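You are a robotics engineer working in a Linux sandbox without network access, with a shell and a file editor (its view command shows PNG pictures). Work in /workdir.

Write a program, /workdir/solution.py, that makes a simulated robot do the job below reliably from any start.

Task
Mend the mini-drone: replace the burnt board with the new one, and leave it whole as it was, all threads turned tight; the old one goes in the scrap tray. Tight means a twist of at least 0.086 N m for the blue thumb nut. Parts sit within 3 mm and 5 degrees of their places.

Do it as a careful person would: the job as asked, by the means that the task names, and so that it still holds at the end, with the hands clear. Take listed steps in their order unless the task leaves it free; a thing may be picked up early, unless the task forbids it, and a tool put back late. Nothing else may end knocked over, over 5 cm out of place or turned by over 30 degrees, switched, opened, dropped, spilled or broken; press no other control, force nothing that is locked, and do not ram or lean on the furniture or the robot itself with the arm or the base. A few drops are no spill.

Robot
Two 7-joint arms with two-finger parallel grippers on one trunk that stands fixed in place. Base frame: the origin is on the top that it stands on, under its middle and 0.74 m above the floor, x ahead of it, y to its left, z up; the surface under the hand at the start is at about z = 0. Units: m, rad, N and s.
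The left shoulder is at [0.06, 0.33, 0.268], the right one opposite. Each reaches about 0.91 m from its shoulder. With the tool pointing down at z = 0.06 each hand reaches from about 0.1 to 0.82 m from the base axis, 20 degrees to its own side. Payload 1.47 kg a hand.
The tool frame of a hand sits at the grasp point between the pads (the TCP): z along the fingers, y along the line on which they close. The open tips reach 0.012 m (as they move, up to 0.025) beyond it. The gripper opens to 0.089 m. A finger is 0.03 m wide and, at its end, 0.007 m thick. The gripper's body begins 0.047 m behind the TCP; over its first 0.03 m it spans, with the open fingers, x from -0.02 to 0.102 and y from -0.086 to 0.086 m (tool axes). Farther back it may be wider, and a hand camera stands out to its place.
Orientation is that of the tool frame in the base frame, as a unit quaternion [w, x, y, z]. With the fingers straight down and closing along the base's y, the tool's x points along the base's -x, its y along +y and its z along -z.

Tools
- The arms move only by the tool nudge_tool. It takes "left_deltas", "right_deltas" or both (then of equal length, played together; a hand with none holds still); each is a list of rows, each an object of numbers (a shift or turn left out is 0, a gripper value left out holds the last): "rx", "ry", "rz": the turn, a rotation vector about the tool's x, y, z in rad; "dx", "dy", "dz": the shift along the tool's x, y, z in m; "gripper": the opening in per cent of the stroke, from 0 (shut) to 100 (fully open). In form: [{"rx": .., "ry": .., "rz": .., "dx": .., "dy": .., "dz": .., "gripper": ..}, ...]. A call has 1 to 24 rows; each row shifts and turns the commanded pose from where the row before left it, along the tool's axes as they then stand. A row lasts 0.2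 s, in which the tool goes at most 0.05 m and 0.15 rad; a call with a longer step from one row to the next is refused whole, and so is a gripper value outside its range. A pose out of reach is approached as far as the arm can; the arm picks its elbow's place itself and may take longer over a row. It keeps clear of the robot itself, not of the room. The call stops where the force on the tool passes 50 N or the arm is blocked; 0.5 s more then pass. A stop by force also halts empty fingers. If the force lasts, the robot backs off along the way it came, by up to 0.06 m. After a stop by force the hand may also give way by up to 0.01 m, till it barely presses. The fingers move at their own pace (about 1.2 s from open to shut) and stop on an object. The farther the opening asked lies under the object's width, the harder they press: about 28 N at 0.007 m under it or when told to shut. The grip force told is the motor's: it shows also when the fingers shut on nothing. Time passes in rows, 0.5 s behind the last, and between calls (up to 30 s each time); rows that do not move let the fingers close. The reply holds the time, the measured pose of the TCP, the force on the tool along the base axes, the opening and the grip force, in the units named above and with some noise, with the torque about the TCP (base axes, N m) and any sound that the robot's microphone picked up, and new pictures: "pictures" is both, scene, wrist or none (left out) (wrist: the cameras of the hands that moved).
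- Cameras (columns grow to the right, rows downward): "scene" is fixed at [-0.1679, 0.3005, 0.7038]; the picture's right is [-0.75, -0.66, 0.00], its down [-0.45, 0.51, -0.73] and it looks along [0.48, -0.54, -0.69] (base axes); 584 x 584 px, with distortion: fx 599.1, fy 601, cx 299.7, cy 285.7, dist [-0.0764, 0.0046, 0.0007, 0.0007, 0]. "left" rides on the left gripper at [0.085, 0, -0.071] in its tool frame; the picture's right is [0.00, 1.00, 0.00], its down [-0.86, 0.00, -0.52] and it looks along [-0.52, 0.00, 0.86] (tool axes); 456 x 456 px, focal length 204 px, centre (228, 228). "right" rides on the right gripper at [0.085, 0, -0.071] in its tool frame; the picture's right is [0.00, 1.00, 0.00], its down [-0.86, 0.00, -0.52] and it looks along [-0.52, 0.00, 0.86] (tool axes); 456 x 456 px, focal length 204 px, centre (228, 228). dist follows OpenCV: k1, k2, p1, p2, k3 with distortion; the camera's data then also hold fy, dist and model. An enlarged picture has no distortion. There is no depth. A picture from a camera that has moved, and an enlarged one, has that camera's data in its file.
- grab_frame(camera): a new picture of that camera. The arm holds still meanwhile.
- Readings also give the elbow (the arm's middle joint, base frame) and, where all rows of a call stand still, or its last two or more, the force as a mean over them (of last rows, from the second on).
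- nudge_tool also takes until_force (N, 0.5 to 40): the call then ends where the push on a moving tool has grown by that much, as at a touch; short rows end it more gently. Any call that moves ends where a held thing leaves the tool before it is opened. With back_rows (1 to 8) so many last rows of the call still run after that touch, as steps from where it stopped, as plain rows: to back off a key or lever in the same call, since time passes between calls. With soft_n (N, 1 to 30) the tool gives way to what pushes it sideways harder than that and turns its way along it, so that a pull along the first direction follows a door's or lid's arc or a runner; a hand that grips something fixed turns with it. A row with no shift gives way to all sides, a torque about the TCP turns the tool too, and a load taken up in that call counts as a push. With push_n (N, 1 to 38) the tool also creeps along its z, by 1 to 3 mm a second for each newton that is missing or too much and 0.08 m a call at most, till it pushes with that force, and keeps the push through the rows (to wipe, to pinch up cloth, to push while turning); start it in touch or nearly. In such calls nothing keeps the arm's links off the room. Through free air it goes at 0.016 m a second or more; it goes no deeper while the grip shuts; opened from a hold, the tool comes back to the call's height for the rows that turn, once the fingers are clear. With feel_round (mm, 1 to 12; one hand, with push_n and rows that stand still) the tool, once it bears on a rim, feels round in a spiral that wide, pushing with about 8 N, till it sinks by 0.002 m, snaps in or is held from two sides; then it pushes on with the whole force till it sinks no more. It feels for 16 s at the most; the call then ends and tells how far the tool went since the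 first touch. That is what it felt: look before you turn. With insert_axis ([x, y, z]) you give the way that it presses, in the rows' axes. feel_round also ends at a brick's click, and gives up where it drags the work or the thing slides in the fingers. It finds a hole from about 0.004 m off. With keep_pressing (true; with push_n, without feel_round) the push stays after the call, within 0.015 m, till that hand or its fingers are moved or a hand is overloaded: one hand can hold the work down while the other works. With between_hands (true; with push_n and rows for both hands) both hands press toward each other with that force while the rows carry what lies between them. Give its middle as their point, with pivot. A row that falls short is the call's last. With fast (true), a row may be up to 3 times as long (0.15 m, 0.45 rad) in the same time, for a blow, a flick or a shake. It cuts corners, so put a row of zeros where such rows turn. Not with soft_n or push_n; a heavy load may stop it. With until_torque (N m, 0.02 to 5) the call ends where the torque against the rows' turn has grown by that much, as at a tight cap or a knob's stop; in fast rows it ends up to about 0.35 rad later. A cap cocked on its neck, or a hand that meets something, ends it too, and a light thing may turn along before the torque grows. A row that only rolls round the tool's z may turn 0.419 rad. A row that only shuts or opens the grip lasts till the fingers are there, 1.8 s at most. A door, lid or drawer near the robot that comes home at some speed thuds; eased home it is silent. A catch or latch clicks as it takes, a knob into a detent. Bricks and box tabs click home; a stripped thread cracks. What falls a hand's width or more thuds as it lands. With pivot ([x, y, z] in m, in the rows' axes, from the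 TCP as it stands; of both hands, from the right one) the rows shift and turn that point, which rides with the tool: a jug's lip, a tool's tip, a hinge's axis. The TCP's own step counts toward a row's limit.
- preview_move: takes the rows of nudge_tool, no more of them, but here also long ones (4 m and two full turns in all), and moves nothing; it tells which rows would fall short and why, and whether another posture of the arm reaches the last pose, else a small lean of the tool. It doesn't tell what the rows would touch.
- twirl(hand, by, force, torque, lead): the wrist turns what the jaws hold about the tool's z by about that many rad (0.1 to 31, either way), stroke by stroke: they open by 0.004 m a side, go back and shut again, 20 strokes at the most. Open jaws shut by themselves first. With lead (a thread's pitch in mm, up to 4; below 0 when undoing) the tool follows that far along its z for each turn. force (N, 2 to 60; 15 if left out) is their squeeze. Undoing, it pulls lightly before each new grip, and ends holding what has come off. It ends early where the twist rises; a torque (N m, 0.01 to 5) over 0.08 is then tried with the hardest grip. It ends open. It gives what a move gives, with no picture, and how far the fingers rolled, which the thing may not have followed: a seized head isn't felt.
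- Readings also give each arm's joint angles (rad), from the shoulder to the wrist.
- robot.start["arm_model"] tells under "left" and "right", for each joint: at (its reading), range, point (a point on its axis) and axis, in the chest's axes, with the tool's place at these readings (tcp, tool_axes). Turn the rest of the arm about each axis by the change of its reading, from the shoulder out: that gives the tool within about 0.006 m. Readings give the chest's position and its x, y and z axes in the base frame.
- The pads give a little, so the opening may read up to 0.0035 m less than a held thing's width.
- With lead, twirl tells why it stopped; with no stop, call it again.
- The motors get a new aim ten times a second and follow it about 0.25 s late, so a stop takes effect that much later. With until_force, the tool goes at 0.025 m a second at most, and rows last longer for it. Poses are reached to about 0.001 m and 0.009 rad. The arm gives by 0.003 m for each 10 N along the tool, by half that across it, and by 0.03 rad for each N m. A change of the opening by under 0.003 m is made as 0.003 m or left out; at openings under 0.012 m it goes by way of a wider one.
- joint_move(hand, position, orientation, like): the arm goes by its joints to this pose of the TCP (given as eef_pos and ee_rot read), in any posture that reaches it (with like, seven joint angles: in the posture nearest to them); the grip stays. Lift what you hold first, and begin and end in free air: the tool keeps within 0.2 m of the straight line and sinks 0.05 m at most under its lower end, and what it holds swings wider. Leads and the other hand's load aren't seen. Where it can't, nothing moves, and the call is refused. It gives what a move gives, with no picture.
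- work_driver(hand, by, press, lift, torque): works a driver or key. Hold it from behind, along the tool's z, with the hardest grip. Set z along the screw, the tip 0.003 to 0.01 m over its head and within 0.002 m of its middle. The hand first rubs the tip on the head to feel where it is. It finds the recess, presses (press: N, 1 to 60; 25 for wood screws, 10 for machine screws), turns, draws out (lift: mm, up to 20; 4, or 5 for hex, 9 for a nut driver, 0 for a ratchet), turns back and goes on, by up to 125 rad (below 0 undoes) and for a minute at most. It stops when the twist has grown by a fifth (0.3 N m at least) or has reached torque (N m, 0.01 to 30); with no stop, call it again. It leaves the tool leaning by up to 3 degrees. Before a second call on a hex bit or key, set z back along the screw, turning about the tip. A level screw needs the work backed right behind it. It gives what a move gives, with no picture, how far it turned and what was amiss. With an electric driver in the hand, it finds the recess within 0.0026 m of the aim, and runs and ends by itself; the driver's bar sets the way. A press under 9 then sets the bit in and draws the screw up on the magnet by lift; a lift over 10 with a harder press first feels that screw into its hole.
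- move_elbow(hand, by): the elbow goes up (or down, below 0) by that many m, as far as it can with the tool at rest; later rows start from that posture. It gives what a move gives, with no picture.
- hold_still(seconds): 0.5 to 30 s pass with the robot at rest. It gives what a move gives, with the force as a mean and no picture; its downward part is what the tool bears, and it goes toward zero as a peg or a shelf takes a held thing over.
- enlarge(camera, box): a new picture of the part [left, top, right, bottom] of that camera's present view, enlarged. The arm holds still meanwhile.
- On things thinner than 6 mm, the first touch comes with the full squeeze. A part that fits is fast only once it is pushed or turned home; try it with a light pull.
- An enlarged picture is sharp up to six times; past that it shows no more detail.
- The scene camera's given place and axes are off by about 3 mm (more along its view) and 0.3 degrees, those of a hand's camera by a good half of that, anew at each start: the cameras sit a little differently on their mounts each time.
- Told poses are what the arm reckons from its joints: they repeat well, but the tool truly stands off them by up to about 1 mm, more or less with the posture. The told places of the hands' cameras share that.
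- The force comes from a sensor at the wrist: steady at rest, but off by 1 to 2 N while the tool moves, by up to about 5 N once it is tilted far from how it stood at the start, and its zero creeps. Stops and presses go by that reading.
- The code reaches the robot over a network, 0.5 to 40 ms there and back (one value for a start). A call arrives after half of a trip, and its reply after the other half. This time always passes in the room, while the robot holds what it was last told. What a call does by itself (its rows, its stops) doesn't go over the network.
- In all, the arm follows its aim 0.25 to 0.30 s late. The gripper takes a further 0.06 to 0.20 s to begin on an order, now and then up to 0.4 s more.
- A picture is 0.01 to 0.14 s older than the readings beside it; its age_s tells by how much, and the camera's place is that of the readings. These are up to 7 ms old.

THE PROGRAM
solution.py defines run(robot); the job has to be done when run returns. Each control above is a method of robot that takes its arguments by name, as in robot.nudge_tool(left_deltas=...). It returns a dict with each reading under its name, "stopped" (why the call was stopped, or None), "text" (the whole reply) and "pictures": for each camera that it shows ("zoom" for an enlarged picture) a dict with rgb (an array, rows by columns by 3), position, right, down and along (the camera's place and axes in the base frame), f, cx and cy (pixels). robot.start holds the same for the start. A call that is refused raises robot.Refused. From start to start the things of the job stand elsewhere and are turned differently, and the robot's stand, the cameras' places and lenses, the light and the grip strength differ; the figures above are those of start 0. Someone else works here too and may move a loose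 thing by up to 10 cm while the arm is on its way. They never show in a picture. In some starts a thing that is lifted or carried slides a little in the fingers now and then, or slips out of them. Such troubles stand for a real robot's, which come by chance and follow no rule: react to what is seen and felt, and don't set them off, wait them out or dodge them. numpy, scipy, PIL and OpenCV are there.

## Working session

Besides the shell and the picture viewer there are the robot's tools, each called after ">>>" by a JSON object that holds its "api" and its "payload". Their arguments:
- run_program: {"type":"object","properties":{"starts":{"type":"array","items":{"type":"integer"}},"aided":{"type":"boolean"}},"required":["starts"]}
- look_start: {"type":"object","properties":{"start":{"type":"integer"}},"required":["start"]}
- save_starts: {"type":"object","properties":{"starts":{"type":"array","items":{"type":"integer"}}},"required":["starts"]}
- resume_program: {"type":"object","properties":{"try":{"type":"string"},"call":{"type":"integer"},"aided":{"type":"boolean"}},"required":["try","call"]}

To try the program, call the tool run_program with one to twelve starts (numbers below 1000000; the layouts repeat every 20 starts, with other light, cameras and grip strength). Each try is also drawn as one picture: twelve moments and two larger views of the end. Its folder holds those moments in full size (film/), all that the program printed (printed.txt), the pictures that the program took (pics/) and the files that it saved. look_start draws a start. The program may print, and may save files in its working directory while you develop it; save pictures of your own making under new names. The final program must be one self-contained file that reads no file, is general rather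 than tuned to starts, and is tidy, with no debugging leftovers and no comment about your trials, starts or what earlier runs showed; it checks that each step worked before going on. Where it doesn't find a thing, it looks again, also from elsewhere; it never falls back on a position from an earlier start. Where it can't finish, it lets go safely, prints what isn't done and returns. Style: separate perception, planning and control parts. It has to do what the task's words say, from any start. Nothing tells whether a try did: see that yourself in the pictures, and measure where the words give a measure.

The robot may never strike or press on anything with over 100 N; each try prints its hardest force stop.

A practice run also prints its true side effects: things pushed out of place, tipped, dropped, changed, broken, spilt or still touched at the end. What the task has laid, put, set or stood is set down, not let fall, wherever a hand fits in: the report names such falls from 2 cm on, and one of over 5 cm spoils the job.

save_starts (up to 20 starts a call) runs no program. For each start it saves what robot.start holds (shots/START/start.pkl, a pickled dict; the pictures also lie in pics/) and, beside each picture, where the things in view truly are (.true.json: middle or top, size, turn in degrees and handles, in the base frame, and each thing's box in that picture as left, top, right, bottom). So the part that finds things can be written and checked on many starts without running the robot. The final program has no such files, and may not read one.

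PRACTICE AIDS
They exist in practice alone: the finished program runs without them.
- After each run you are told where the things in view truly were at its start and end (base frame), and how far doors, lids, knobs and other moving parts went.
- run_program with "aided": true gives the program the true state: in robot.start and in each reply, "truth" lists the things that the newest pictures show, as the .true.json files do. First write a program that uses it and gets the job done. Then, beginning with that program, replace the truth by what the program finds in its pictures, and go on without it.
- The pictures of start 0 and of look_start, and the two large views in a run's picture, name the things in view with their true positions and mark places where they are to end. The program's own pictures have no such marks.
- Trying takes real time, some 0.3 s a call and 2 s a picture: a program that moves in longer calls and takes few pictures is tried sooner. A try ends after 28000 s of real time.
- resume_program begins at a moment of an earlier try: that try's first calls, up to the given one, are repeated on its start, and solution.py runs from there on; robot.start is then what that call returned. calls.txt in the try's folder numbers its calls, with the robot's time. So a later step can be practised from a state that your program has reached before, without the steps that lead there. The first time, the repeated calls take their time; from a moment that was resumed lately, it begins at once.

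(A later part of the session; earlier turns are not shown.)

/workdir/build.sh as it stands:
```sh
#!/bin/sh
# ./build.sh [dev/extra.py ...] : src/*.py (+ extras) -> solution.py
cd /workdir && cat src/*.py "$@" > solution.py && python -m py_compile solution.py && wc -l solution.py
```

```bash
cd /workdir; cat src/50_control.py src/60_bench.py
```

```text
# ======================================================================================
# Control
# ======================================================================================

GIVE = 0.0003             # metres that the arm yields along the tool for each newton
ROLL_ROW = 0.41           # the longest row that only rolls
SETTLE = [{}] * 4         # rows in which the arm comes to rest


def quaternion(frame):
    x, y, z, w = map(float, Rotation.from_matrix(frame[:3, :3]).as_quat())
    return [w, x, y, z]


def jaws(opening):
    return {"gripper": float(np.clip(100 * opening / STROKE, 0, 100))}


def rolls(angle, most=ROLL_ROW):
    count = int(abs(angle) / most) + 1
    return [{"rz": float(angle / count)}] * count


def after(frame, rows):
    """The pose that the rows lead to."""
    for row in rows:
        frame = frame @ pose([row.get(key, 0) for key in ("dx", "dy", "dz")], turn([row.get(key, 0) for key in ("rx", "ry", "rz")]))
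    return frame


class Helper:
    """The right arm. It keeps out of the way, except while it holds the drone down."""

    RESTS = ((pose([0.298, -0.33, 0.87], turn([0, 1.8, 0]) @ turn([0, 0, np.pi])), [0, -0.7, 0, 1.3, 0, 1.2, 0]),
             (tool_pose([0.36, -0.36, 0.58], -0.5), [0, -0.2, 0, 1.2, 0, 2.2, -2.7]))
    AT_WORK = [0.1, -0.3, 0, 2.5, 0.5, 1.3, 0.7]
    HOVER = 0.12

    def __init__(self, robot):
        self.robot = robot
        self.tool = None                    # its pose on the drone, while it is at work there
        self.height = 0.0                   # over that pose
        self.used = []                      # the poses in which it has held the drone so far
        self.stowed = False

    def swing(self, frame, joints):
        """Move by the joints; tells whether the arm could."""
        try:
            self.robot.joint_move(hand="right", position=frame[:3, 3].tolist(), orientation=quaternion(frame), like=joints)
        except self.robot.Refused:
            return False
        return True

    def sink(self, by, stride, first=(), **options):
        """Go straight down, or up; gives why the move was stopped, if it was."""
        count = int(abs(by) / stride) + 1
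        row = dict(zip(("dx", "dy", "dz"), (-self.tool[2, :3] * by / count).tolist()))
        reply = self.robot.nudge_tool(right_deltas=[*first, *[row] * count], **options)
        self.height = reply["right_eef_pos"][2] - self.tool[2, 3]
        return reply["stopped"]

    def hold_down(self, poses):
        """Press on the drone, at the first of the poses that the arm can take."""
        self.stowed = False
        self.tool = next((tool for tool in poses if self.swing(raised(tool, self.HOVER), self.AT_WORK)), None)
        if self.tool is None:
            raise Setback("the right hand can't reach the drone")
        self.used.append(self.tool)
        self.sink(self.HOVER - 0.025, 0.02, first=[jaws(STEADYING_GAP)], until_force=8)
        if not self.sink(self.height + 0.006, 0.0015, until_force=3) or abs(self.height) > 0.005:
            raise Setback("the right hand didn't meet the drone's rim")
        reply = self.robot.nudge_tool(right_deltas=[{}] * 6, push_n=10, keep_pressing=True,
                                      insert_axis=(-self.tool[2, :3]).tolist())
        if reply["right_eef_pos"][2] < self.tool[2, 3] - 0.006:
            raise Setback("the right hand slid off the drone's rim")

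    def stow(self):
        """Lift the hand off, and point the arm upward, clear of the left arm's ways."""
        if self.tool is not None:
            self.sink(self.height - self.HOVER, 0.02)
            self.tool = None
        self.stowed = self.stowed or any(self.swing(frame, joints) for frame, joints in self.RESTS)
        if not self.stowed:
            raise Trouble("the right arm can't be moved out of the way")


class Hand:
    """The left arm, its gripper and its camera.

    The joints move in coarse steps, so the measured pose scatters round the commanded one,
    from which all rows start. Both are kept: pose and aim.
    """

    JOINT_END = 2.85                        # of the wrist's last joint
    USUAL = [0.9, 0.1, 0, 1.8, 0, 1.3, 0]   # the joints with the fingers pointing down in the open air

    def __init__(self, robot):
        self.robot = robot
        self.mount = np.zeros(6)
        self.load = None                    # the part that it holds,
        self.grip = None                    # that part's pose in the tool frame,
        self.grip_seen = None               # and that pose as the camera last saw it
        self.zero = 0.0                     # the upward force that the sensor tells with nothing in the hand
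        self.tare()
        self.aim = self.pose
        self.lens = View(robot.grab_frame(camera="left")["pictures"]["left"])
        self.lens_place = inverse(self.pose) @ self.lens.told

    def note(self, reply):
        w, x, y, z = reply["left_ee_rot"]
        self.pose = pose(reply["left_eef_pos"], Rotation.from_quat([x, y, z, w]).as_matrix())
        self.width = reply["left_grip_width"]
        self.joint = reply["left_joint angles"][6]
        return reply

    def play(self, rows, **options):
        """Run the rows; gives why they were stopped, if they were."""
        for first in range(0, len(rows), 24):
            reply = self.note(self.robot.nudge_tool(left_deltas=rows[first:first + 24], **options))
            stopped = reply["stopped"]
            self.aim = self.pose if stopped or "out of reach" in reply["text"] else after(self.aim, rows[first:first + 24])
            if self.load and (self.width < self.load.width - 0.005 or "left the tool" in (stopped or "")):
                part, self.load = self.load, None
                part.state, part.pose = ASTRAY, level([*self.pose[:2, 3], 0], yaw_of(self.pose @ self.grip))
                raise Setback(f"the {part.name} slipped out of the fingers")
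            if stopped:
                return stopped
        return None

    def weight(self):
        """Come to rest; gives how much more the tool bears than at the last tare."""
        reply = self.note(self.robot.hold_still(seconds=0.5))
        return self.zero - reply.get("left_mean force", reply["left_ft_force"])[2]

    def tare(self):
        self.zero -= self.weight()

    def rows_in_reach(self, rows):
        """How many of the rows the arm can follow."""
        short = re.search(r"fall short: rows? (\d+)", self.robot.preview_move(left_deltas=rows)["text"])
        return int(short.group(1)) - 1 if short else len(rows)

    def can_reach(self, *poses):
        rows = rows_along(route(self.aim, poses[0]) + list(poses[1:]), stride=0.2, swing=0.7)
        return len(rows) <= 24 and self.rows_in_reach(rows) == len(rows)

    def go(self, goal, within=0.004):
        """Move through free air."""
        poses = route(self.aim, goal)
        for _ in range(2):
            stopped = self.play(rows_along(poses, stride=0.025 if self.load else 0.035) + SETTLE)
            miss = inverse(self.aim) @ self.pose
            gap = np.linalg.norm(miss[:3, 3]) + 0.05 * np.linalg.norm(turn_vector(miss))
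            trust = 0.25 if gap < 0.002 else 1.0
            self.aim = self.aim @ pose(trust * miss[:3, 3], turn(trust * turn_vector(miss)))
            short = np.linalg.norm(self.aim[:3, 3] - goal[:3, 3])
            if stopped or short > 0.04:
                break
            if short < (0.001 if within < 0.01 else within):
                return
            poses = [self.aim, goal]
        if stopped or short > within:
            raise Setback(f"the arm didn't get through: {stopped or 'out of reach'}")

    def shift(self, by, stride=0.02):
        self.play(rows_along([self.aim, shifted(self.aim, by)], stride) + [{}])

    def rise(self, height):
        """Go up to that height; from under the other arm's shoulder, out first."""
        for _ in range(3):
            self.shift([0, 0, max(0.0, height - self.pose[2, 3])], stride=0.012)
            if self.pose[2, 3] > height - 0.005:
                return
            outward = OPEN_AIR - self.pose[:2, 3]
            self.feel(0.04 * heading(np.arctan2(outward[1], outward[0])), force=6, stride=0.005)

    def feel(self, by, force=3.0, stride=0.0015):
        """Move slowly by that much, or till something is touched; tells which."""
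        start, along = self.aim, np.divide(by, np.linalg.norm(by))
        if not self.play(rows_along([start, shifted(start, by)], stride), until_force=force):
            return False
        self.aim = shifted(start, along * ((self.pose - start)[:3, 3] @ along))
        return True

    def open(self, opening):
        self.load = None
        if abs(self.width - opening) > 0.002:
            self.play([jaws(opening)])

    def shut_on(self, part):
        """Close the fingers; tells whether they hold something of the part's width."""
        self.play([jaws(0)])
        return -0.004 < self.width - part.width < 0.0025

    def take(self, part, grip):
        part.state, self.load, self.grip, self.grip_seen = HELD, part, grip, None

    def pull(self):
        """Lift what is gripped a little and set it back; gives the weight on the tool while it was up."""
        self.play([{"dz": -0.002}] * 2 + SETTLE)
        weight = self.weight()
        self.play([{"dz": 0.002}] * 2)
        return weight

    def twirl(self, torque):
        """Turn forward with the hardest grip; tells whether the twist rose to that torque."""
        reply = self.note(self.robot.twirl(hand="left", by=1.0, force=60, torque=torque, lead=PITCH / MM))
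        self.aim = self.pose
        return "rose" in reply["text"]

    def meets(self, torque):
        """Roll forward slowly; tells whether what is gripped resists with that twist."""
        return "torque" in (self.play(rolls(0.6, 0.03), until_torque=torque) or "")

    def roll_room(self, low, high):
        """The part of that range of wrist angles through which the tool can roll from here."""
        back, forth = (min(0.24 * max(0, self.rows_in_reach([{"rz": sign * 0.24}] * 24) - 1), self.JOINT_END + sign * self.joint)
                       for sign in (-1, 1))
        return max(low, wrist_angle(self.aim) - forth), min(high, wrist_angle(self.aim) + back)

    def roll_to(self, wrist, opening):
        """Open the fingers and roll the tool to that wrist angle, which falls as the tool rolls forward."""
        self.play([jaws(opening)] + rolls(wrist_angle(self.aim) - wrist))

    def raise_elbow(self):
        """Undo the sinking of the elbow that long rolls bring about."""
        self.note(self.robot.move_elbow(hand="left", by=0.2))

    def unwind(self):
        """Go back to the usual posture, in the open air above all that stands on the table."""
        place = [*OPEN_AIR, 0.33]
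        self.play(rows_along([self.aim, raised(self.aim, max(0.0, 0.2 - self.aim[2, 3])), pose(place, self.aim[:3, :3])]))
        if self.pose[2, 3] > 0.3:
            self.note(self.robot.joint_move(hand="left", position=place, like=self.USUAL,
                                            orientation=quaternion(tool_pose(place, easy_yaw(place)))))
            self.aim = self.pose

    def hidden(self, with_load):
        """Boxes around the fingers and the load, which the camera can't see through."""
        inner, tip = self.width / 2 - 0.0007, tip_reach(self.width)
        boxes = [box((-0.016, 0.016), (side * inner, side * (inner + spread)), heights)
                 for side in (1, -1) for spread, heights in ((0.012, (-0.02, tip)), (0.045, (-0.05, -0.01)))]
        boxes.append(box((-0.02, 0.035), (-0.09, 0.09), (-0.07, -0.045)))
        if self.load and with_load:
            x, y, z = self.load.model.size + 0.002
            boxes.append(carry(self.grip, box((-x / 2, x / 2), (-y / 2, y / 2), (0, z))))
        return [carry(self.pose, corners) for corners in boxes]

    def view_of(self, picture, past_load=True):
        view = View(picture, self.mount)
        self.pose = view.told @ inverse(self.lens_place)
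        view.hide(self.hidden(past_load))
        return view

    def look_around(self):
        return self.view_of(self.robot.grab_frame(camera="left")["pictures"]["left"])

    def look_at(self, point, field, past_load=True):
        """An enlarged picture that shows about field metres around the point."""
        local = carry(inverse(self.pose @ self.lens_place), point)
        side = self.lens.rgb.shape[0]
        size = int(np.clip(self.lens.focal[0] * field / local[2], side / 6, side))
        left, top = np.clip(self.lens.centre + self.lens.focal * local[:2] / local[2] - size / 2, 0, side - size).astype(int).tolist()
        picture = self.robot.enlarge(camera="left", box=[left, top, left + size, top + size])["pictures"]["zoom"]
        return self.view_of(picture, past_load)



# ======================================================================================
# Tracking
# ======================================================================================

SURVEYS = ((([0.30, -0.05, 0.33], 0.5 * np.pi), ([0.33, -0.08, 0.33], np.pi)),
           (([0.20, 0.05, 0.24], 0.75 * np.pi), ([0.40, 0.05, 0.30], 0.5 * np.pi), ([0.34, -0.25, 0.28], 1.25 * np.pi)))


class Bench:
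    """Keeps track of the things on the table, by looking at them with the hand camera."""

    def __init__(self, hand):
        self.hand = hand
        self.drone, self.layout = None, None
        self.nuts = [Part(f"{name} nut", NUT, 0.0024, 0.010, 0.008, seat=stud + [0, 0, CANOPY.size[2]])
                     for name, stud in zip(("first", "second"), STUDS)]
        self.canopy = Part("canopy", CANOPY, 0.006, 0.013, STUD_HEIGHT)
        self.old_board = Part("burnt board", BOARD, 0.0018, 0.012, PIN_HEIGHT, burnt=True)
        self.new_board = Part("new board", BOARD, 0.0018, 0.012, PIN_HEIGHT, burnt=False, state=ASIDE)
        self.plate = Part("drone", PLATE)
        self.parts = [self.canopy, self.old_board, self.new_board, self.plate, *self.nuts]

    def others(self, part=None):
        """The parts whose places are known, but for that one."""
        return [other for other in self.parts if other not in (part, self.plate)
                and other.state not in (HELD, ASTRAY) and other.pose is not None]

    def around(self, part=None):
        """The layout as it is now, without that part."""
        return self.layout.furnish(self.drone, self.others(part))

    def survey(self, stations=SURVEYS[0]):
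        """Wide pictures from above: they give the layout and the drone's rough place."""
        views = []
        self.hand.open(STROKE)
        for place, yaw in stations:
            self.hand.go(tool_pose(place, yaw))
            views.append(self.hand.look_around())
        where = ~TABLE.near(MAST, 0.12) & ~TABLE.near(RIGHT_SHOULDER, 0.13)
        if self.drone is not None:
            where &= TABLE.near(self.drone[:2, 3], 0.15)
        found = agreed([sightings(TABLE, view, DRONE, 0.0, where) for view in views])
        if not found:
            raise Setback("the drone isn't in view")
        place, yaw = found[0][1][:3, 3], yaw_of(found[0][1])
        before = np.pi if self.drone is None else yaw_of(self.drone)
        self.put_drone(level(place, before + wrap(4 * (yaw - before)) / 4))      # the ducts look alike each quarter turn
        if self.layout is None:
            self.layout = Layout(views, self.drone)
        elif stations is SURVEYS[0] or self.layout.tray is None:
            self.layout.renew(views)
        return views

    def put_drone(self, frame):
        """Note the drone's place. Its frame keeps pointing the way it did."""
        yaw = yaw_of(frame)
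        if np.cos(yaw - (np.pi if self.drone is None else yaw_of(self.drone))) < 0:
            yaw += np.pi
        self.drone = level([*frame[:2, 3], PLATE_Z], yaw)
        for part in self.parts:
            if part.mounted:
                part.pose = raised(self.drone @ part.seat, part.rise)

    def guesses(self, part):
        """Places to look for a part: where it was last seen, then, with the hand free, what surveys show."""
        yaw = 0.0 if part.pose is None else yaw_of(part.pose)
        if part.pose is not None:
            yield level(part.middle - part.model.size * [0, 0, 0.5], yaw)
        for stations in () if self.hand.load else SURVEYS:
            views = self.survey(stations)
            if part.mounted:
                yield part.pose
            else:
                yield from (level(place, yaw) for place in self.candidates(views, part))

    def candidates(self, views, part):
        """The likeliest places of a loose part in wide pictures: on the table or, if it has fallen, on the drone."""
        middle = self.drone[:2, 3]
        found = agreed([sightings(TABLE, view, part.model, 0.002, self.layout.depth < 0.02) for view in views])
        found = [(score * (0.4 if flat_gap(frame[:2, 3], middle) < 0.1 else 1), frame) for score, frame in found
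                 if part.state == ASTRAY or not TABLE.read(TABLE.under(self.drone, 0.085, 0.085), frame[:2, 3])]
        if part.state == ASTRAY:
            grid = patch(middle, 0.16, TABLE.grain)
            found += agreed([sightings(grid, view, part.model, PLATE_Z, grid.near(middle, 0.12)) for view in views])
        known = [other.pose[:2, 3] for other in self.others(part) if other.model in (part.model, NUT)]
        return by_cost([(-score, frame[:3, 3]) for score, frame in found if flat_gap(frame[:2, 3], MAST) > 0.05
                        and all(flat_gap(frame[:2, 3], place) > 0.015 for place in known)])[:4]

    def look_down(self, point, field, yaw=None):
        """Close pictures from above: from two places, or with a load in the hand from one."""
        pairs = lookouts(point, tool_yaw(self.hand.pose) if yaw is None else yaw, self.layout)
        for pair in pairs[:12]:
            stops = pair[:1] if self.hand.load else pair
            if self.hand.can_reach(*stops):
                views = []
                for stop in stops:
                    self.hand.go(stop, within=0.03)
                    views.append(self.hand.look_at(point, field))
                return views
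        return []

    def find(self, part, yaw=None):
        """Measure a part's pose, searching for it if it has gone. Gives the pictures."""
        for guess in self.guesses(part):
            field = 0.13 if part.mounted else part.model.size[0] + (0.07 if part.state == ASTRAY else 0.05)
            views = self.look_down(guess[:3, 3] + part.model.size * [0, 0, 0.5], field, yaw)
            if part.mounted:
                frame = recognise(views, part, guess, LYING)
            else:
                frame = recognise(views, part, guess, FREE, self.around(part).grounds_near(guess[:2, 3], 0.03))
            if frame is not None and not any(other.model is part.model and flat_gap(frame[:2, 3], other.pose[:2, 3]) < 0.008
                                             and not part.mounted for other in self.others(part)):
                part.pose = frame if part.mounted else self.layout.settled(frame)
                return views
        raise Setback(f"the {part.name} isn't in view")

    def find_drone(self, yaw=None):
        """Measure the drone's pose by the uppermost part on its plate. Gives the pictures."""
        top = next(part for part in self.parts if part.mounted)
        views = self.find(top, yaw)
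        frame = top.pose
        if self.hand.mount.any():
            frame = fit(views, top.model, level([*frame[:2, 3], PLATE_Z], yaw_of(frame)), AT_HEIGHT)[0]
        if top is not self.canopy and top is not self.new_board:
            top.seat = self.new_board.seat = np.eye(4) if np.cos(yaw_of(frame) - yaw_of(self.drone)) > 0 else HALF_TURN
        self.put_drone(frame)
        return views

    def find_tray(self):
        """Measure the tray's pose."""
        rough = self.layout.tray
        views = self.look_down(rough[:3, 3] + [0, 0, 0.02], 0.16) if rough is not None else []
        if views:
            tray, share = fit(views, TRAY, level([*rough[:2, 3], 0], yaw_of(rough)), AT_HEIGHT, reach=8 * MM)
            if share > 0.35:
                return tray
        raise Setback("the scrap tray isn't in view")

    def in_tray(self, part):
        """Whether the part is seen to lie inside the tray."""
        self.find(part)
        return np.all(np.abs(inverse(self.find_tray()) @ part.pose)[:3, 3] < [0.04, 0.04, 0.014])

    def calibrate(self):
        """Correct the hand camera's mount from pictures of the canopy all round."""
        hand, canopy = self.hand, self.canopy
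        views = self.find_drone()
        middle = carry(canopy.pose, [0, 0, 0.02])
        for swing in (0.5, 0, -0.5):
            stop = tool_pose(middle + [0, 0, 0.075], easy_yaw(middle) + swing * np.pi)
            hand.go(stop)
            views.append(hand.look_at(middle, 0.11))
        frames = [recognise([view], canopy, canopy.pose, LYING) for view in views]
        if any(frame is None for frame in frames):
            raise Setback("the canopy isn't in every picture")
        place, mount = mount_from(views, frames, PLATE_Z)
        views[0].correct(mount)
        frame, _ = fit(views, CANOPY, level(place, yaw_of(frames[0])), AT_HEIGHT, with_mount=True)
        if np.mean([support([view], CANOPY, frame) for view in views]) < 0.7:
            raise Setback("the pictures of the canopy don't agree")
        hand.mount = views[0].mount
        self.put_drone(frame)

    def confirm(self, part):
        """One more picture of a part, from just above it; gives how it has to be moved to fit that picture."""
        view = self.hand.look_at(carry(part.pose, [0, 0, 0.006]), part.model.size[0] + 0.03)
        frame, share = fit([view], part.model, part.pose, AT_HEIGHT * [1, 1, 1, 1, 1, 1e-3 if part.model is NUT else 1])
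        if share < 0.5:
            raise Setback(f"the {part.name} isn't where it was")
        change, part.pose = frame @ inverse(part.pose), frame
        return change

    def check_grip(self):
        """See whether the load has slid in the fingers since the last look; gives by how much."""
        hand, model = self.hand, self.hand.load.model
        grip = hand.grip if hand.grip_seen is None else hand.grip_seen
        view = hand.look_at(carry(hand.pose @ grip, [0, 0, 0.006]), model.size[0] + 0.03, past_load=False)
        guess = hand.pose @ grip
        fits = [fit([view], model, hand.pose @ shifted(grip, [0, 0, sunk]), IN_JAWS, 4 * MM, hand.pose[:3, :3])
                for sunk in (0, 0.004, 0.008)]
        frame, share = max(fits, key=lambda found: found[1] + 0.05 * (found is fits[0]))
        if share < (0.35 if model is NUT else 0.45):
            return np.inf
        corners = box(*[(-0.5, 0.5)] * 2, [0.5]) * model.size * (0.1 if model is NUT else 1)
        slid = np.abs(view.project(carry(frame, corners)) - view.project(carry(guess, corners))).mean(0).max()
        slid *= view.grain_at(frame[:3, 3]) * (hand.grip_seen is not None)
        if slid > 0.4 * MM:
            hand.grip = inverse(hand.pose) @ frame @ inverse(hand.grip_seen) @ hand.grip
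        if slid > 0.4 * MM or hand.grip_seen is None:
            hand.grip_seen = inverse(hand.pose) @ frame
        return slid

    def seat_error(self, part):
        """How a part that was put on stands against its place: sideways, in height and in angle."""
        seat = self.drone @ part.seat
        views = self.look_down(carry(seat, [0, 0, part.model.size[2] / 2]), 0.11 if part is self.canopy else 0.09)
        frame = recognise(views, part, part.pose, LYING if part.model is NUT else FREE)
        if frame is None:
            return np.inf, np.inf, np.inf
        part.pose = frame
        if part.model is NUT:
            base, share = fit(views, CANOPY, self.drone, LYING)
            seat = base @ part.seat if share > 0.4 else seat
        error = inverse(seat) @ frame
        return np.hypot(*error[:2, 3]), error[2, 3], 0.0 if part.model is NUT else np.linalg.norm(turn_vector(error))
```

```bash
cd /workdir; cat src/70_job.py; cat dev/wrap.py
```

```text
# ======================================================================================
# The job
# ======================================================================================

TIGHT = 0.11              # N m; the twist that a nut has to bear, with a margin over what is asked
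ATTEMPTS = 8              # at each step


class Repair:
    """The steps of the job."""

    def __init__(self, robot):
        self.helper = Helper(robot)
        self.hand = Hand(robot)
        self.bench = Bench(self.hand)
        self.inspected = False

    def steps_left(self):
        """The steps that are still to do, in their order, as (name, action, parts)."""
        bench, steps = self.bench, []
        if not self.hand.mount.any():
            steps.append(("look over the table", self.look_over, ()))
        if bench.old_board.state != SCRAPPED:
            steps += [(f"take off the {part.name}", self.take_off, (part,))
                      for part in (*bench.nuts, bench.canopy) if part.state != ASIDE]
            steps.append(("scrap the burnt board", self.scrap, (bench.old_board,)))
        steps += [(f"put on the {part.name}", self.put_on, (part,)) for part in (bench.new_board, bench.canopy, *bench.nuts)
                  if not (part.mounted and bench.new_board.mounted)]
        steps += [(f"tighten the {nut.name}", self.tighten, (nut,)) for nut in bench.nuts if not nut.tight]
        return steps + [("inspect the drone", self.inspect, ())] * (not self.inspected)

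    def look_over(self):
        self.helper.stow()
        self.bench.survey()
        self.bench.calibrate()

    # ---- taking and laying down

    def first_in_reach(self, poses):
        return next((tool for tool in poses[:80] if self.hand.can_reach(tool @ pose([0, 0, -0.055]), tool)), None)

    def close_in(self, part, poses):
        """Bring the open fingers around a part, at the first of the poses that the arm can take."""
        hand = self.hand
        tool = self.first_in_reach(poses)
        if tool is None:
            raise Setback(f"the {part.name} is out of reach")
        hand.open(part.opening)
        hand.go(tool @ pose([0, 0, -0.055]))
        hand.tare()
        tool = self.bench.confirm(part) @ tool
        hand.go(tool @ pose([0, 0, -0.004 - part.model.size[2] + part.tip_height]))
        if hand.feel(tool[:3, 3] - hand.aim[:3, 3]):
            if hand.pose[2, 3] - tool[2, 3] > 0.003:
                raise Setback(f"the fingers met something by the {part.name}")
            hand.shift([0, 0, 0.001])

    def pick(self, part):
        hand, bench = self.hand, self.bench
        if part.mounted:
            bench.find_drone()
            self.close_in(part, mounted_grasps(part, bench.around(part)))
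        else:
            bench.find(part)
            self.close_in(part, (righting_grasps if part.toppled else grasps)(part, bench.around(part)))
        if part.model is NUT and part.mounted:
            self.unscrew(part)
        grip, mounted = held_as(part, hand.pose), part.mounted
        if not hand.shut_on(part):
            raise Setback(f"the fingers missed the {part.name}")
        hand.take(part, grip)
        bench.check_grip()
        lift = np.array([0, 0, part.entry + 0.005]) if mounted else -0.04 * hand.pose[:3, 2]
        hand.shift(lift, stride=0.008)
        if mounted and hand.weight() > DRONE_WEIGHT / 2:
            hand.shift(-lift, stride=0.004)
            self.let_go(MOUNTED)
            raise Setback(f"the {part.name} is stuck, and lifts the drone with it")

    def lower(self, tool, above, force=3.0):
        """Lower the load onto its place from that height; gives how far above the place it stopped."""
        hand = self.hand
        hand.go(raised(tool, above))
        hand.feel([0, 0, -above - 0.005], force)
        return hand.pose[2, 3] - tool[2, 3]

    def let_go(self, state):
        hand, part = self.hand, self.hand.load
        part.pose, part.state = hand.pose @ hand.grip, state
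        hand.open(part.opening)
        hand.shift(-0.04 * hand.pose[:3, 2])

    def lay_aside(self, part):
        """Stand the load on a bare place near the drone. The nuts leave the best place to the canopy."""
        hand, bench = self.hand, self.bench
        layout, near, yaw, shunned = bench.around(part), bench.drone[:2, 3], tool_yaw(hand.pose), []
        if bench.canopy.mounted and bench.old_board.mounted:
            foot = inverse(plain_grasp(bench.canopy, np.eye(4)))
            shunned = [(tool[:2, 3], 0.065) for tool in parking_poses(bench.canopy, foot, yaw, layout, near, [])[:1]]
        for _ in range(8):
            foot = footing(part, hand.grip)
            poses = parking_poses(part, foot, yaw, layout, near, shunned)[:12]
            if not poses:
                break
            tool = self.first_in_reach(poses)
            spot = (poses[0] if tool is None else tool) @ foot
            shunned.append((spot[:2, 3], 0.02))
            if tool is None:
                continue
            hand.go(raised(tool, 0.045))
            doubt = 0.005 if bench.check_grip() < np.inf else 0.011      # of the height at which it touches down
            tool = spot @ inverse(footing(part, hand.grip))
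            if not hand.feel([0, 0, -0.03], force=6, stride=0.005) and self.lower(tool, 0.012) < doubt:
                self.let_go(ASIDE)
                part.pose = level([*part.middle[:2], 0], yaw_of(spot))
                return
            hand.shift([0, 0, 0.04])
        raise Setback(f"there is no room for the {part.name}")

    def take_off(self, part):
        if not self.hand.load:
            self.pick(part)
        self.lay_aside(part)

    def lay_in_tray(self, part):
        hand, bench = self.hand, self.bench
        if not hand.load:
            self.pick(part)
        tray = bench.find_tray()
        bench.check_grip()
        tool = self.first_in_reach(tray_poses(tray, hand.grip, bench.around(part)))
        if tool is None:
            raise Setback("the scrap tray is out of reach")
        if self.lower(tool, 0.025) > 0.008:
            raise Setback(f"the {part.name} met the tray's rim")
        self.let_go(ASTRAY)

    def scrap(self, part):
        if part.state != ASTRAY or not self.bench.in_tray(part):
            self.lay_in_tray(part)
            if not self.bench.in_tray(part):
                raise Setback(f"the {part.name} isn't seen in the tray")
        part.state = SCRAPPED

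    # ---- putting together

    def take_square(self, part):
        """Get a part into a hold that fits between the studs; from any other it is laid down and taken again."""
        hand = self.hand
        for _ in range(4):
            if not hand.load:
                self.pick(part)
            seen = self.bench.check_grip() < np.inf
            if seen and hand.grip[2, 2] < -0.94 and abs(hand.grip[1, 1]) > 0.99 and abs(hand.grip[0, 3]) < 0.018:
                return
            self.lay_aside(part)
            hand.raise_elbow()
        raise Setback(f"the {part.name} can't be taken square")

    def put_on(self, part):
        hand, bench = self.hand, self.bench
        self.take_square(part)

        def seat():
            frame = bench.drone @ part.seat
            if part.model is NUT:
                frame = level(frame[:3, 3], easy_yaw(frame[:3, 3]) - tool_yaw(inverse(hand.grip)))
            return frame @ inverse(hand.grip)

        bench.find_drone(tool_yaw(seat()))
        part.rise = THREAD_LENGTH * (part.model is NUT)
        for across in np.array([[0, 0, 0], [1, 0, 0], [-1, 0, 0], [0, 1, 0], [0, -1, 0]]) * 0.9 * MM:
            hand.go(raised(seat(), part.entry + 0.008))
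            if bench.check_grip() == np.inf:
                raise Setback(f"the {part.name} has shifted in the fingers")
            tool = raised(seat() @ pose(across), part.rise)
            height = self.lower(tool, part.entry - part.rise + 0.003)
            if height > part.leeway:
                hand.feel([0, 0, -height - 0.004], force=6)
                height = hand.pose[2, 3] - tool[2, 3]
            if -0.003 < height < part.leeway:
                self.let_go(MOUNTED)
                return self.check_seat(part)
            if height < 0:
                break
        hand.shift([0, 0, part.entry + 0.012], stride=0.008)
        raise Setback(f"the {part.name} doesn't go onto its seat")

    def check_seat(self, part):
        aside, above, askew = self.bench.seat_error(part)
        play = 1 if part.model is NUT else 2.5          # the others hide the plate, which may have moved under them
        if aside > 0.002 * play or above > part.rise + 0.0025 or askew > np.radians(4) * play:
            part.state = ASTRAY
            raise Setback(f"the {part.name} doesn't sit in its place")

    # ---- threads

    def stroke(self, nut, angle, bearing, pace=ROLL_ROW, **options):
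        """Grip the nut, bear on it and turn it, following its thread; tells whether the turn was stopped."""
        hand = self.hand
        if not hand.shut_on(nut):
            raise Setback(f"the fingers missed the {nut.name}")
        wrist = wrist_angle(hand.aim)
        stopped = hand.play([{"dz": bearing * GIVE}] + rolls(angle, pace), **options)
        nut.rise = float(np.clip(nut.rise + (wrist_angle(hand.aim) - wrist) * THREAD_LEAD, 0, THREAD_LENGTH))
        nut.pose = level([*hand.pose[:2, 3], (self.bench.drone @ nut.seat)[2, 3] + nut.rise], 0)
        hand.play([{"dz": float(hand.aim[2, 3] - plain_grasp(nut, nut.pose)[2, 3])}])
        return stopped is not None

    def unscrew(self, nut):
        """Turn the nut off its thread, till it can be lifted without the drone. Bearing on it keeps the drone still."""
        hand = self.hand
        low, high = hand.roll_room(-WRIST_SWEEP, WRIST_SWEEP)
        for _ in range(int(80 / max(high - low, 1.0))):
            hand.roll_to(low, nut.opening)
            may_be_off = nut.rise == THREAD_LENGTH
            if may_be_off:
                hand.tare()
            self.stroke(nut, low - high, bearing=10)
            if may_be_off and hand.pull() < 1.0:
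                return
        raise Setback(f"the {nut.name} doesn't come off")

    def screw_down(self, nut, low, high):
        """Run the nut down its thread till it meets the canopy, and turn it tight there."""
        hand, stops = self.hand, 0
        low, high = hand.roll_room(low, high)
        for _ in range(int(70 / max(high - low, 1.0))):
            hand.roll_to(high, nut.opening)
            near = nut.rise < 0.0012
            stopped = self.stroke(nut, high - low, bearing=5, pace=0.22 if near else ROLL_ROW, until_torque=0.09)
            stops = (stops + 1) * stopped
            if stops > (0 if near else 1):
                hand.roll_to(high - 0.2, nut.opening)
                if hand.twirl(TIGHT + 0.04):
                    hand.roll_to(high - 0.2, nut.opening)
                    nut.tight = hand.shut_on(nut) and hand.meets(TIGHT)
            if nut.tight:
                nut.rise = 0.0
                return hand.open(nut.opening)
        raise Setback(f"the {nut.name} doesn't get tight")

    def tighten(self, nut):
        bench = self.bench
        if self.helper.tool is None:
            views = bench.find_drone()
            if nut.rise == THREAD_LENGTH and recognise(views, nut, nut.pose, LYING) is None:
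                nut.state = ASTRAY
                raise Setback(f"the {nut.name} isn't on its stud")
            self.stand_aside()
            self.helper.hold_down(steadying_poses(bench.drone, bench.around(), self.helper.used)[:12])
        low, high = free_sweep(nut, self.helper.tool)
        self.close_in(nut, [screwing_grasp(nut, wrist) for wrist in np.linspace(high, low, 6)])
        self.screw_down(nut, low, high)
        self.hand.shift([0, 0, 0.055])

    def stand_aside(self):
        """Make room for the right hand."""
        place = self.bench.drone[:3, 3] + [0, 0.17, 0.15]
        self.hand.go(tool_pose(place, easy_yaw(place) + wrist_angle(self.hand.pose)))

    def release_drone(self):
        if self.helper.tool is not None:
            self.stand_aside()
            self.helper.stow()

    def inspect(self):
        """See that canopy and nuts sit in their places."""
        self.release_drone()
        self.bench.find_drone()
        for nut in self.bench.nuts:
            aside, above, _ = self.bench.seat_error(nut)
            if aside > 0.002 or above > 0.0025:
                nut.tight = False
                raise Setback(f"the {nut.name} doesn't sit on the canopy")
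        self.inspected = True

    # ---- after a setback, and at the end

    def back_off(self):
        hand = self.hand
        if not hand.load:
            hand.open(hand.width + 0.008)
        hand.rise(CRUISE)
        self.release_drone()

    def start_afresh(self):
        """Free the hand and look over the table again."""
        self.hand.unwind()
        if self.hand.load:
            self.lay_aside(self.hand.load)
        self.bench.survey()

    def finish(self):
        """Set down what is still held, and leave the work."""
        hand = self.hand
        try:
            self.back_off()
            if hand.load:
                self.lay_aside(hand.load)
        except (Trouble, hand.robot.Refused):
            if hand.load:
                hand.feel([0, 0, -hand.pose[2, 3]], stride=0.004)
                self.let_go(ASTRAY)
        hand.rise(0.2)


def run(robot):
    repair = Repair(robot)
    setbacks = collections.Counter()
    while repair.steps_left():
        name, action, parts = repair.steps_left()[0]
        try:
            if setbacks[name]:
                repair.back_off()
            repair.hand.raise_elbow()
            if setbacks[name] and setbacks[name] % 2 == 0:
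                repair.start_afresh()
            action(*parts)
            print("done:", name)
        except (Trouble, robot.Refused) as trouble:
            print(f"{name}: {trouble}")
            setbacks[name] += 1
            if setbacks[name] >= ATTEMPTS:
                print("not done:", ", ".join(step[0] for step in repair.steps_left()))
                break
    repair.finish()

# ---- dev logging
import time as _time, pickle as _pickle
_LOG=open('log.txt','w',buffering=1); _N=[0]; _TRUTH={}
np.set_printoptions(precision=4,suppress=True,linewidth=200)
def log(*a): print(*a,file=_LOG)
def _p(F): return f"[{F[0,3]*1e3:.1f} {F[1,3]*1e3:.1f} {F[2,3]*1e3:.1f}] y{np.degrees(yaw_of(F)):.1f} t{np.degrees(tilt_of(F)):.1f}"
class _Proxy:
    def __init__(s,r): s.r=r; s.start=r.start; s.Refused=r.Refused
    def __getattr__(s,name):
        f=getattr(s.r,name)
        def call(**kw):
            rep=f(**kw); _N[0]+=1
            rows=kw.get('left_deltas',[]); o={k:v for k,v in kw.items() if k not in('left_deltas','right_deltas','orientation','like')}
            if name=='preview_move':
                m=re.search(r'fall short.*',rep['text']); log(_N[0],'preview',len(rows),m.group(0)[:150] if m else 'ok'); return rep
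            g=[round(r['gripper']) for r in rows if 'gripper' in r]
            ex=' | '.join(l for l in rep['text'].split('\n') if not l.startswith(('left_','right_','chest','t:','left joints','truth','picture')))[:260]
            if 'left_eef_pos' in rep:
                log(_N[0],name[:5],len(rows),g or '',o or '',f"t={rep['t']}",rep['left_eef_pos'],'q7',rep['left_joint angles'][6],*([np.round(rep['left_joint angles'],1).tolist()] if name in('joint_move','move_elbow') or kw.get('until_force')==6 else ()),*(('E',rep['left_elbow']) if name=='move_elbow' or not rows or len(rows)>12 else ()),'w',rep['left_grip_width'],'F',rep.get('left_mean force',rep['left_ft_force']),'T',rep['left_ft_torque'],ex,*((rep['right_eef_pos'],rep['right_ft_force']) if abs(rep['right_eef_pos'][2])<0.5 else ()))
            else: log(_N[0],name,o)
            for t in rep.get('truth') or []:
                if 'centre' in t and t['name'] in ('ducted frame','drone canopy','new board','burnt board','blue thumb nut') and rep.get('pictures'): log('      truth',t['name'],t['centre'],t['yaw'],t['tilt'],t['foot_top_z'])
            return rep
        return call
def _trace(owner,name,show):
    f=getattr(owner,name)
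    def g(*a,**k):
        r=f(*a,**k); log('   ',name,show(a,r)); return r
    setattr(owner,name,g)
_fit=fit
def fit(views,model,guess,slack=FREE,reach=2.5*MM,axes=np.eye(3),with_mount=False):
    F,q=_fit(views,model,guess,slack,reach,axes,with_mount)
    log('    fit',model.name,len(views),'from',_p(guess),'to',_p(F),round(float(q),2),views[0].mount*1e3 if with_mount else ''); return F,q
_trace(Bench,'check_grip',lambda a,r:(round(float(r)*1e3,2),a[0].hand.grip[:3,3]*1e3,np.degrees(np.arcsin(a[0].hand.grip[0,2])).round(1)))
_trace(Bench,'survey',lambda a,r:(_p(a[0].drone),a[0].layout.tray is not None and _p(a[0].layout.tray),a[0].layout.pad is not None and _p(a[0].layout.pad)))
_trace(Bench,'candidates',lambda a,r:[(f*1e3).round().tolist() for f in r])
_trace(Bench,'find_tray',lambda a,r:_p(r))
_trace(Hand,'go',lambda a,r:((a[0].pose-a[1])[:3,3]*1e3).round(1).tolist()+((a[0].aim-a[1])[:3,3]*1e3).round(1).tolist())
_trace(Hand,'weight',lambda a,r:round(r,2))
_trace(Hand,'meets',lambda a,r:r)
_trace(Repair,'stroke',lambda a,r:(r,round(a[1].rise*1e3,2)))
_trace(Bench,'seat_error',lambda a,r:np.array(r)*[1e3,1e3,57.3])
_trace(Repair,'lower',lambda a,r:round(r*1e3,2))
_trace(Hand,'roll_room',lambda a,r:(np.round(a[1:],2),np.round(r,2)))
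_held=held_as
def held_as(part,tool):
    g=_held(part,tool); log('    held_as',g[:3,3]*1e3,np.degrees(np.arcsin(g[0,2])).round(1)); return g
_print=print
def print(*a,**k):
    _print(*a,**k)
    if 'file' not in k: _print('#####',*a,file=_LOG)
_run=run
def run(robot):
    t=_time.time()
    _run(_Proxy(robot)); print('calls',_N[0],'wall',round(_time.time()-t))
```

```bash
cd /workdir; ./build.sh dev/wrap.py
```

```text
1935 solution.py
```

>>> {"api": "run_program", "payload": {"starts": [103,112,113]}}

```text
start 103: the program ran to its end; ended at 830 s after 508 calls; force stops 0; side effects: none; picture: runs/039_start103/film.png
truly, at the start (base frame, m): ducted frame middle [0.237, -0.117, 0.03], turned -91.0 degrees; new board middle [0.202, 0.12, 0.013], turned 38.0 degrees; drone canopy middle [0.238, -0.117, 0.043], turned -91.0 degrees; blue thumb nut middle [0.207, -0.117, 0.059], turned -91.0 degrees; blue thumb nut middle [0.269, -0.118, 0.059], turned -91.0 degrees; burnt board middle [0.238, -0.117, 0.038], turned -91.0 degrees; scrap tray top [0.23, -0.3, 0.004], turned -93.0 degrees; mini-drone leaflet middle [0.509, -0.219, 0.133], turned -77.0 degrees; lithium cell middle [0.381, 0.193, 0.041], turned -90.0 degrees; lithium cell middle [0.329, 0.193, 0.041], turned -90.0 degrees; scrap tray middle [0.23, -0.3, 0.011], turned -93.0 degrees; lithium cell middle [0.381, 0.245, 0.041], turned -90.0 degrees; lithium cell middle [0.329, 0.245, 0.041], turned -90.0 degrees; spares pad middle [0.217, 0.087, 0.004], turned -102.0 degrees; cell stand middle [0.355, 0.245, 0.009], turned -90.0 degrees; lithium cell middle [0.381, 0.297, 0.041], turned -90.0 degrees
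truly, at the end (base frame, m): ducted frame middle [0.238, -0.113, 0.03], turned -88.0 degrees; new board middle [0.239, -0.113, 0.038], turned -89.0 degrees; drone canopy middle [0.239, -0.112, 0.043], turned -88.0 degrees; blue thumb nut middle [0.208, -0.113, 0.059], turned -6.0 degrees; blue thumb nut middle [0.27, -0.112, 0.059], turned -18.0 degrees; burnt board middle [0.227, -0.3, 0.009], turned -93.0 degrees; scrap tray top [0.23, -0.3, 0.004], turned -93.0 degrees; scrap tray middle [0.23, -0.3, 0.011], turned -93.0 degrees; spares pad middle [0.217, 0.087, 0.004], turned -102.0 degrees; mini-drone leaflet middle [0.521, -0.211, 0.133], turned -81.0 degrees; lithium cell middle [0.329, 0.193, 0.041], turned -90.0 degrees; lithium cell middle [0.381, 0.193, 0.041], turned -90.0 degrees; red socket cap middle [0.243, 0.21, 0.014], turned -90.0 degrees; brass thumb nut middle [0.187, 0.21, 0.012], turned 90.0 degrees; lithium cell middle [0.329, 0.245, 0.041], turned -90.0 degrees; lithium cell middle [0.381, 0.245, 0.041], turned -90.0 degrees
done: look over the table
done: take off the first nut
done: take off the second nut
done: take off the canopy
done: scrap the burnt board
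done: put on the new board
done: put on the canopy
done: put on the first nut
done: put on the second nut
done: tighten the first nut
done: tighten the second nut
done: inspect the drone
calls 508 wall 1902

start 112: the program ran to its end; ended at 834 s after 515 calls; force stops 0; side effects: none; picture: runs/039_start112/film.png
truly, at the start (base frame, m): ducted frame middle [0.229, -0.12, 0.03], turned -98.0 degrees; new board middle [0.223, 0.056, 0.013], turned -39.0 degrees; drone canopy middle [0.23, -0.12, 0.043], turned -98.0 degrees; blue thumb nut middle [0.199, -0.116, 0.059], turned -98.0 degrees; blue thumb nut middle [0.261, -0.125, 0.059], turned -98.0 degrees; burnt board middle [0.23, -0.12, 0.038], turned -98.0 degrees; scrap tray top [0.23, -0.3, 0.004], turned -93.0 degrees; mini-drone leaflet middle [0.501, -0.173, 0.133], turned -104.0 degrees; lithium cell middle [0.381, 0.193, 0.041], turned -90.0 degrees; lithium cell middle [0.329, 0.193, 0.041], turned -90.0 degrees; scrap tray middle [0.23, -0.3, 0.011], turned -93.0 degrees; lithium cell middle [0.381, 0.245, 0.041], turned -90.0 degrees; lithium cell middle [0.329, 0.245, 0.041], turned -90.0 degrees; cell stand middle [0.355, 0.245, 0.009], turned -90.0 degrees; spares pad middle [0.185, 0.088, 0.004], turned -93.0 degrees; lithium cell middle [0.381, 0.297, 0.041], turned -90.0 degrees
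truly, at the end (base frame, m): ducted frame middle [0.228, -0.117, 0.03], turned -95.0 degrees; new board middle [0.229, -0.117, 0.038], turned -94.0 degrees; drone canopy middle [0.229, -0.117, 0.043], turned -95.0 degrees; blue thumb nut middle [0.198, -0.115, 0.059], turned -84.0 degrees; blue thumb nut middle [0.26, -0.119, 0.059], turned -74.0 degrees; burnt board middle [0.229, -0.299, 0.009], turned -93.0 degrees; scrap tray top [0.23, -0.3, 0.004], turned -93.0 degrees; mini-drone leaflet middle [0.501, -0.173, 0.133], turned -104.0 degrees; scrap tray middle [0.23, -0.3, 0.011], turned -93.0 degrees; spares pad middle [0.185, 0.088, 0.004], turned -93.0 degrees; lithium cell middle [0.329, 0.193, 0.041], turned -90.0 degrees; lithium cell middle [0.381, 0.193, 0.041], turned -90.0 degrees; red socket cap middle [0.243, 0.21, 0.014], turned -90.0 degrees; brass thumb nut middle [0.187, 0.21, 0.012], turned 90.0 degrees; lithium cell middle [0.329, 0.245, 0.041], turned -90.0 degrees; lithium cell middle [0.381, 0.245, 0.041], turned -90.0 degrees
done: look over the table
done: take off the first nut
done: take off the second nut
done: take off the canopy
done: scrap the burnt board
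done: put on the new board
done: put on the canopy
done: put on the first nut
done: put on the second nut
done: tighten the first nut
done: tighten the second nut
done: inspect the drone
calls 515 wall 1970

start 113: the program ran to its end; ended at 865 s after 537 calls; force stops 0; side effects: none; picture: runs/039_start113/film.png
truly, at the start (base frame, m): ducted frame middle [0.19, -0.119, 0.03], turned -78.0 degrees; new board middle [0.272, 0.136, 0.013], turned 5.0 degrees; drone canopy middle [0.191, -0.119, 0.043], turned -78.0 degrees; blue thumb nut middle [0.16, -0.126, 0.059], turned -78.0 degrees; blue thumb nut middle [0.221, -0.113, 0.059], turned -78.0 degrees; burnt board middle [0.191, -0.119, 0.038], turned -78.0 degrees; scrap tray top [0.23, -0.3, 0.004], turned -93.0 degrees; mini-drone leaflet middle [0.459, -0.156, 0.133], turned -88.0 degrees; scrap tray middle [0.23, -0.3, 0.011], turned -93.0 degrees; spares pad middle [0.264, 0.091, 0.004], turned -71.0 degrees; lithium cell middle [0.381, 0.193, 0.041], turned -90.0 degrees; lithium cell middle [0.329, 0.193, 0.041], turned -90.0 degrees; lithium cell middle [0.381, 0.245, 0.041], turned -90.0 degrees; lithium cell middle [0.329, 0.245, 0.041], turned -90.0 degrees; red socket cap middle [0.243, 0.21, 0.014], turned -90.0 degrees; cell stand middle [0.355, 0.245, 0.009], turned -90.0 degrees
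truly, at the end (base frame, m): ducted frame middle [0.193, -0.117, 0.03], turned -76.0 degrees; new board middle [0.194, -0.116, 0.038], turned -76.0 degrees; drone canopy middle [0.194, -0.116, 0.043], turned -76.0 degrees; blue thumb nut middle [0.164, -0.124, 0.059], turned 133.0 degrees; blue thumb nut middle [0.224, -0.109, 0.059], turned -110.0 degrees; burnt board middle [0.229, -0.3, 0.009], turned -93.0 degrees; scrap tray top [0.23, -0.3, 0.004], turned -93.0 degrees; mini-drone leaflet middle [0.459, -0.156, 0.133], turned -88.0 degrees; scrap tray middle [0.23, -0.3, 0.011], turned -93.0 degrees; spares pad middle [0.264, 0.091, 0.004], turned -71.0 degrees; lithium cell middle [0.329, 0.193, 0.041], turned -90.0 degrees; red socket cap middle [0.243, 0.21, 0.014], turned -90.0 degrees; brass thumb nut middle [0.187, 0.21, 0.012], turned 90.0 degrees; lithium cell middle [0.381, 0.193, 0.041], turned -90.0 degrees; lithium cell middle [0.329, 0.245, 0.041], turned -90.0 degrees; small parts board middle [0.215, 0.245, 0.01], turned -90.0 degrees
done: look over the table
done: take off the first nut
done: take off the second nut
done: take off the canopy
done: scrap the burnt board
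done: put on the new board
done: put on the canopy
done: put on the first nut
put on the second nut: the fingers missed the second nut
done: put on the second nut
done: tighten the first nut
done: tighten the second nut
done: inspect the drone
calls 537 wall 1981
```

```bash
cd /workdir; ls runs/039_start103; grep -h "weight" runs/039_start1*/log.txt | awk '{printf "%s ", $2}' | cut -c1-900; echo; grep -n "#####" runs/039_start103/log.txt | cut -c1-120; echo; ls runs/027_start103; grep -l leaflet runs/027_start103/* | head
```

```text
calls.txt
film
film.png
log.txt
pics
printed.txt
solution.py
0.01 0.16 -0.01 0.05 0.36 0.07 0.08 0.16 0.22 0.02 0.53 0.09 0.24 -0.2 0.08 0.16 -0.22 0.33 0.24 0.0 -0.02 -0.08 0.48 0.52 0.3 -0.21 0.19 0.29 0.12 0.4 -0.18 0.13 -0.11 0.1 0.11 -0.11 -0.13 0.27 -0.01 0.01 0.12 0.22 0.26 -0.31 0.27 -0.15 -0.0 -0.19 0.46 0.15 0.01 0.01 -0.14 -0.27 0.26 -0.37 0.33 -0.29 

48:##### done: look over the table
148:##### done: take off the first nut
245:##### done: take off the second nut
294:##### done: take off the canopy
363:##### done: scrap the burnt board
437:##### done: put on the new board
519:##### done: put on the canopy
602:##### done: put on the first nut
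684:##### done: put on the second nut
768:##### done: tighten the first nut
886:##### done: tighten the second nut
925:##### done: inspect the drone
929:##### calls 508 wall 1902

calls.txt
film
film.png
pics
printed.txt
solution.py
runs/027_start103/solution.pygrep: runs/027_start103/film: Is a directory
grep: runs/027_start103/pics: Is a directory
```

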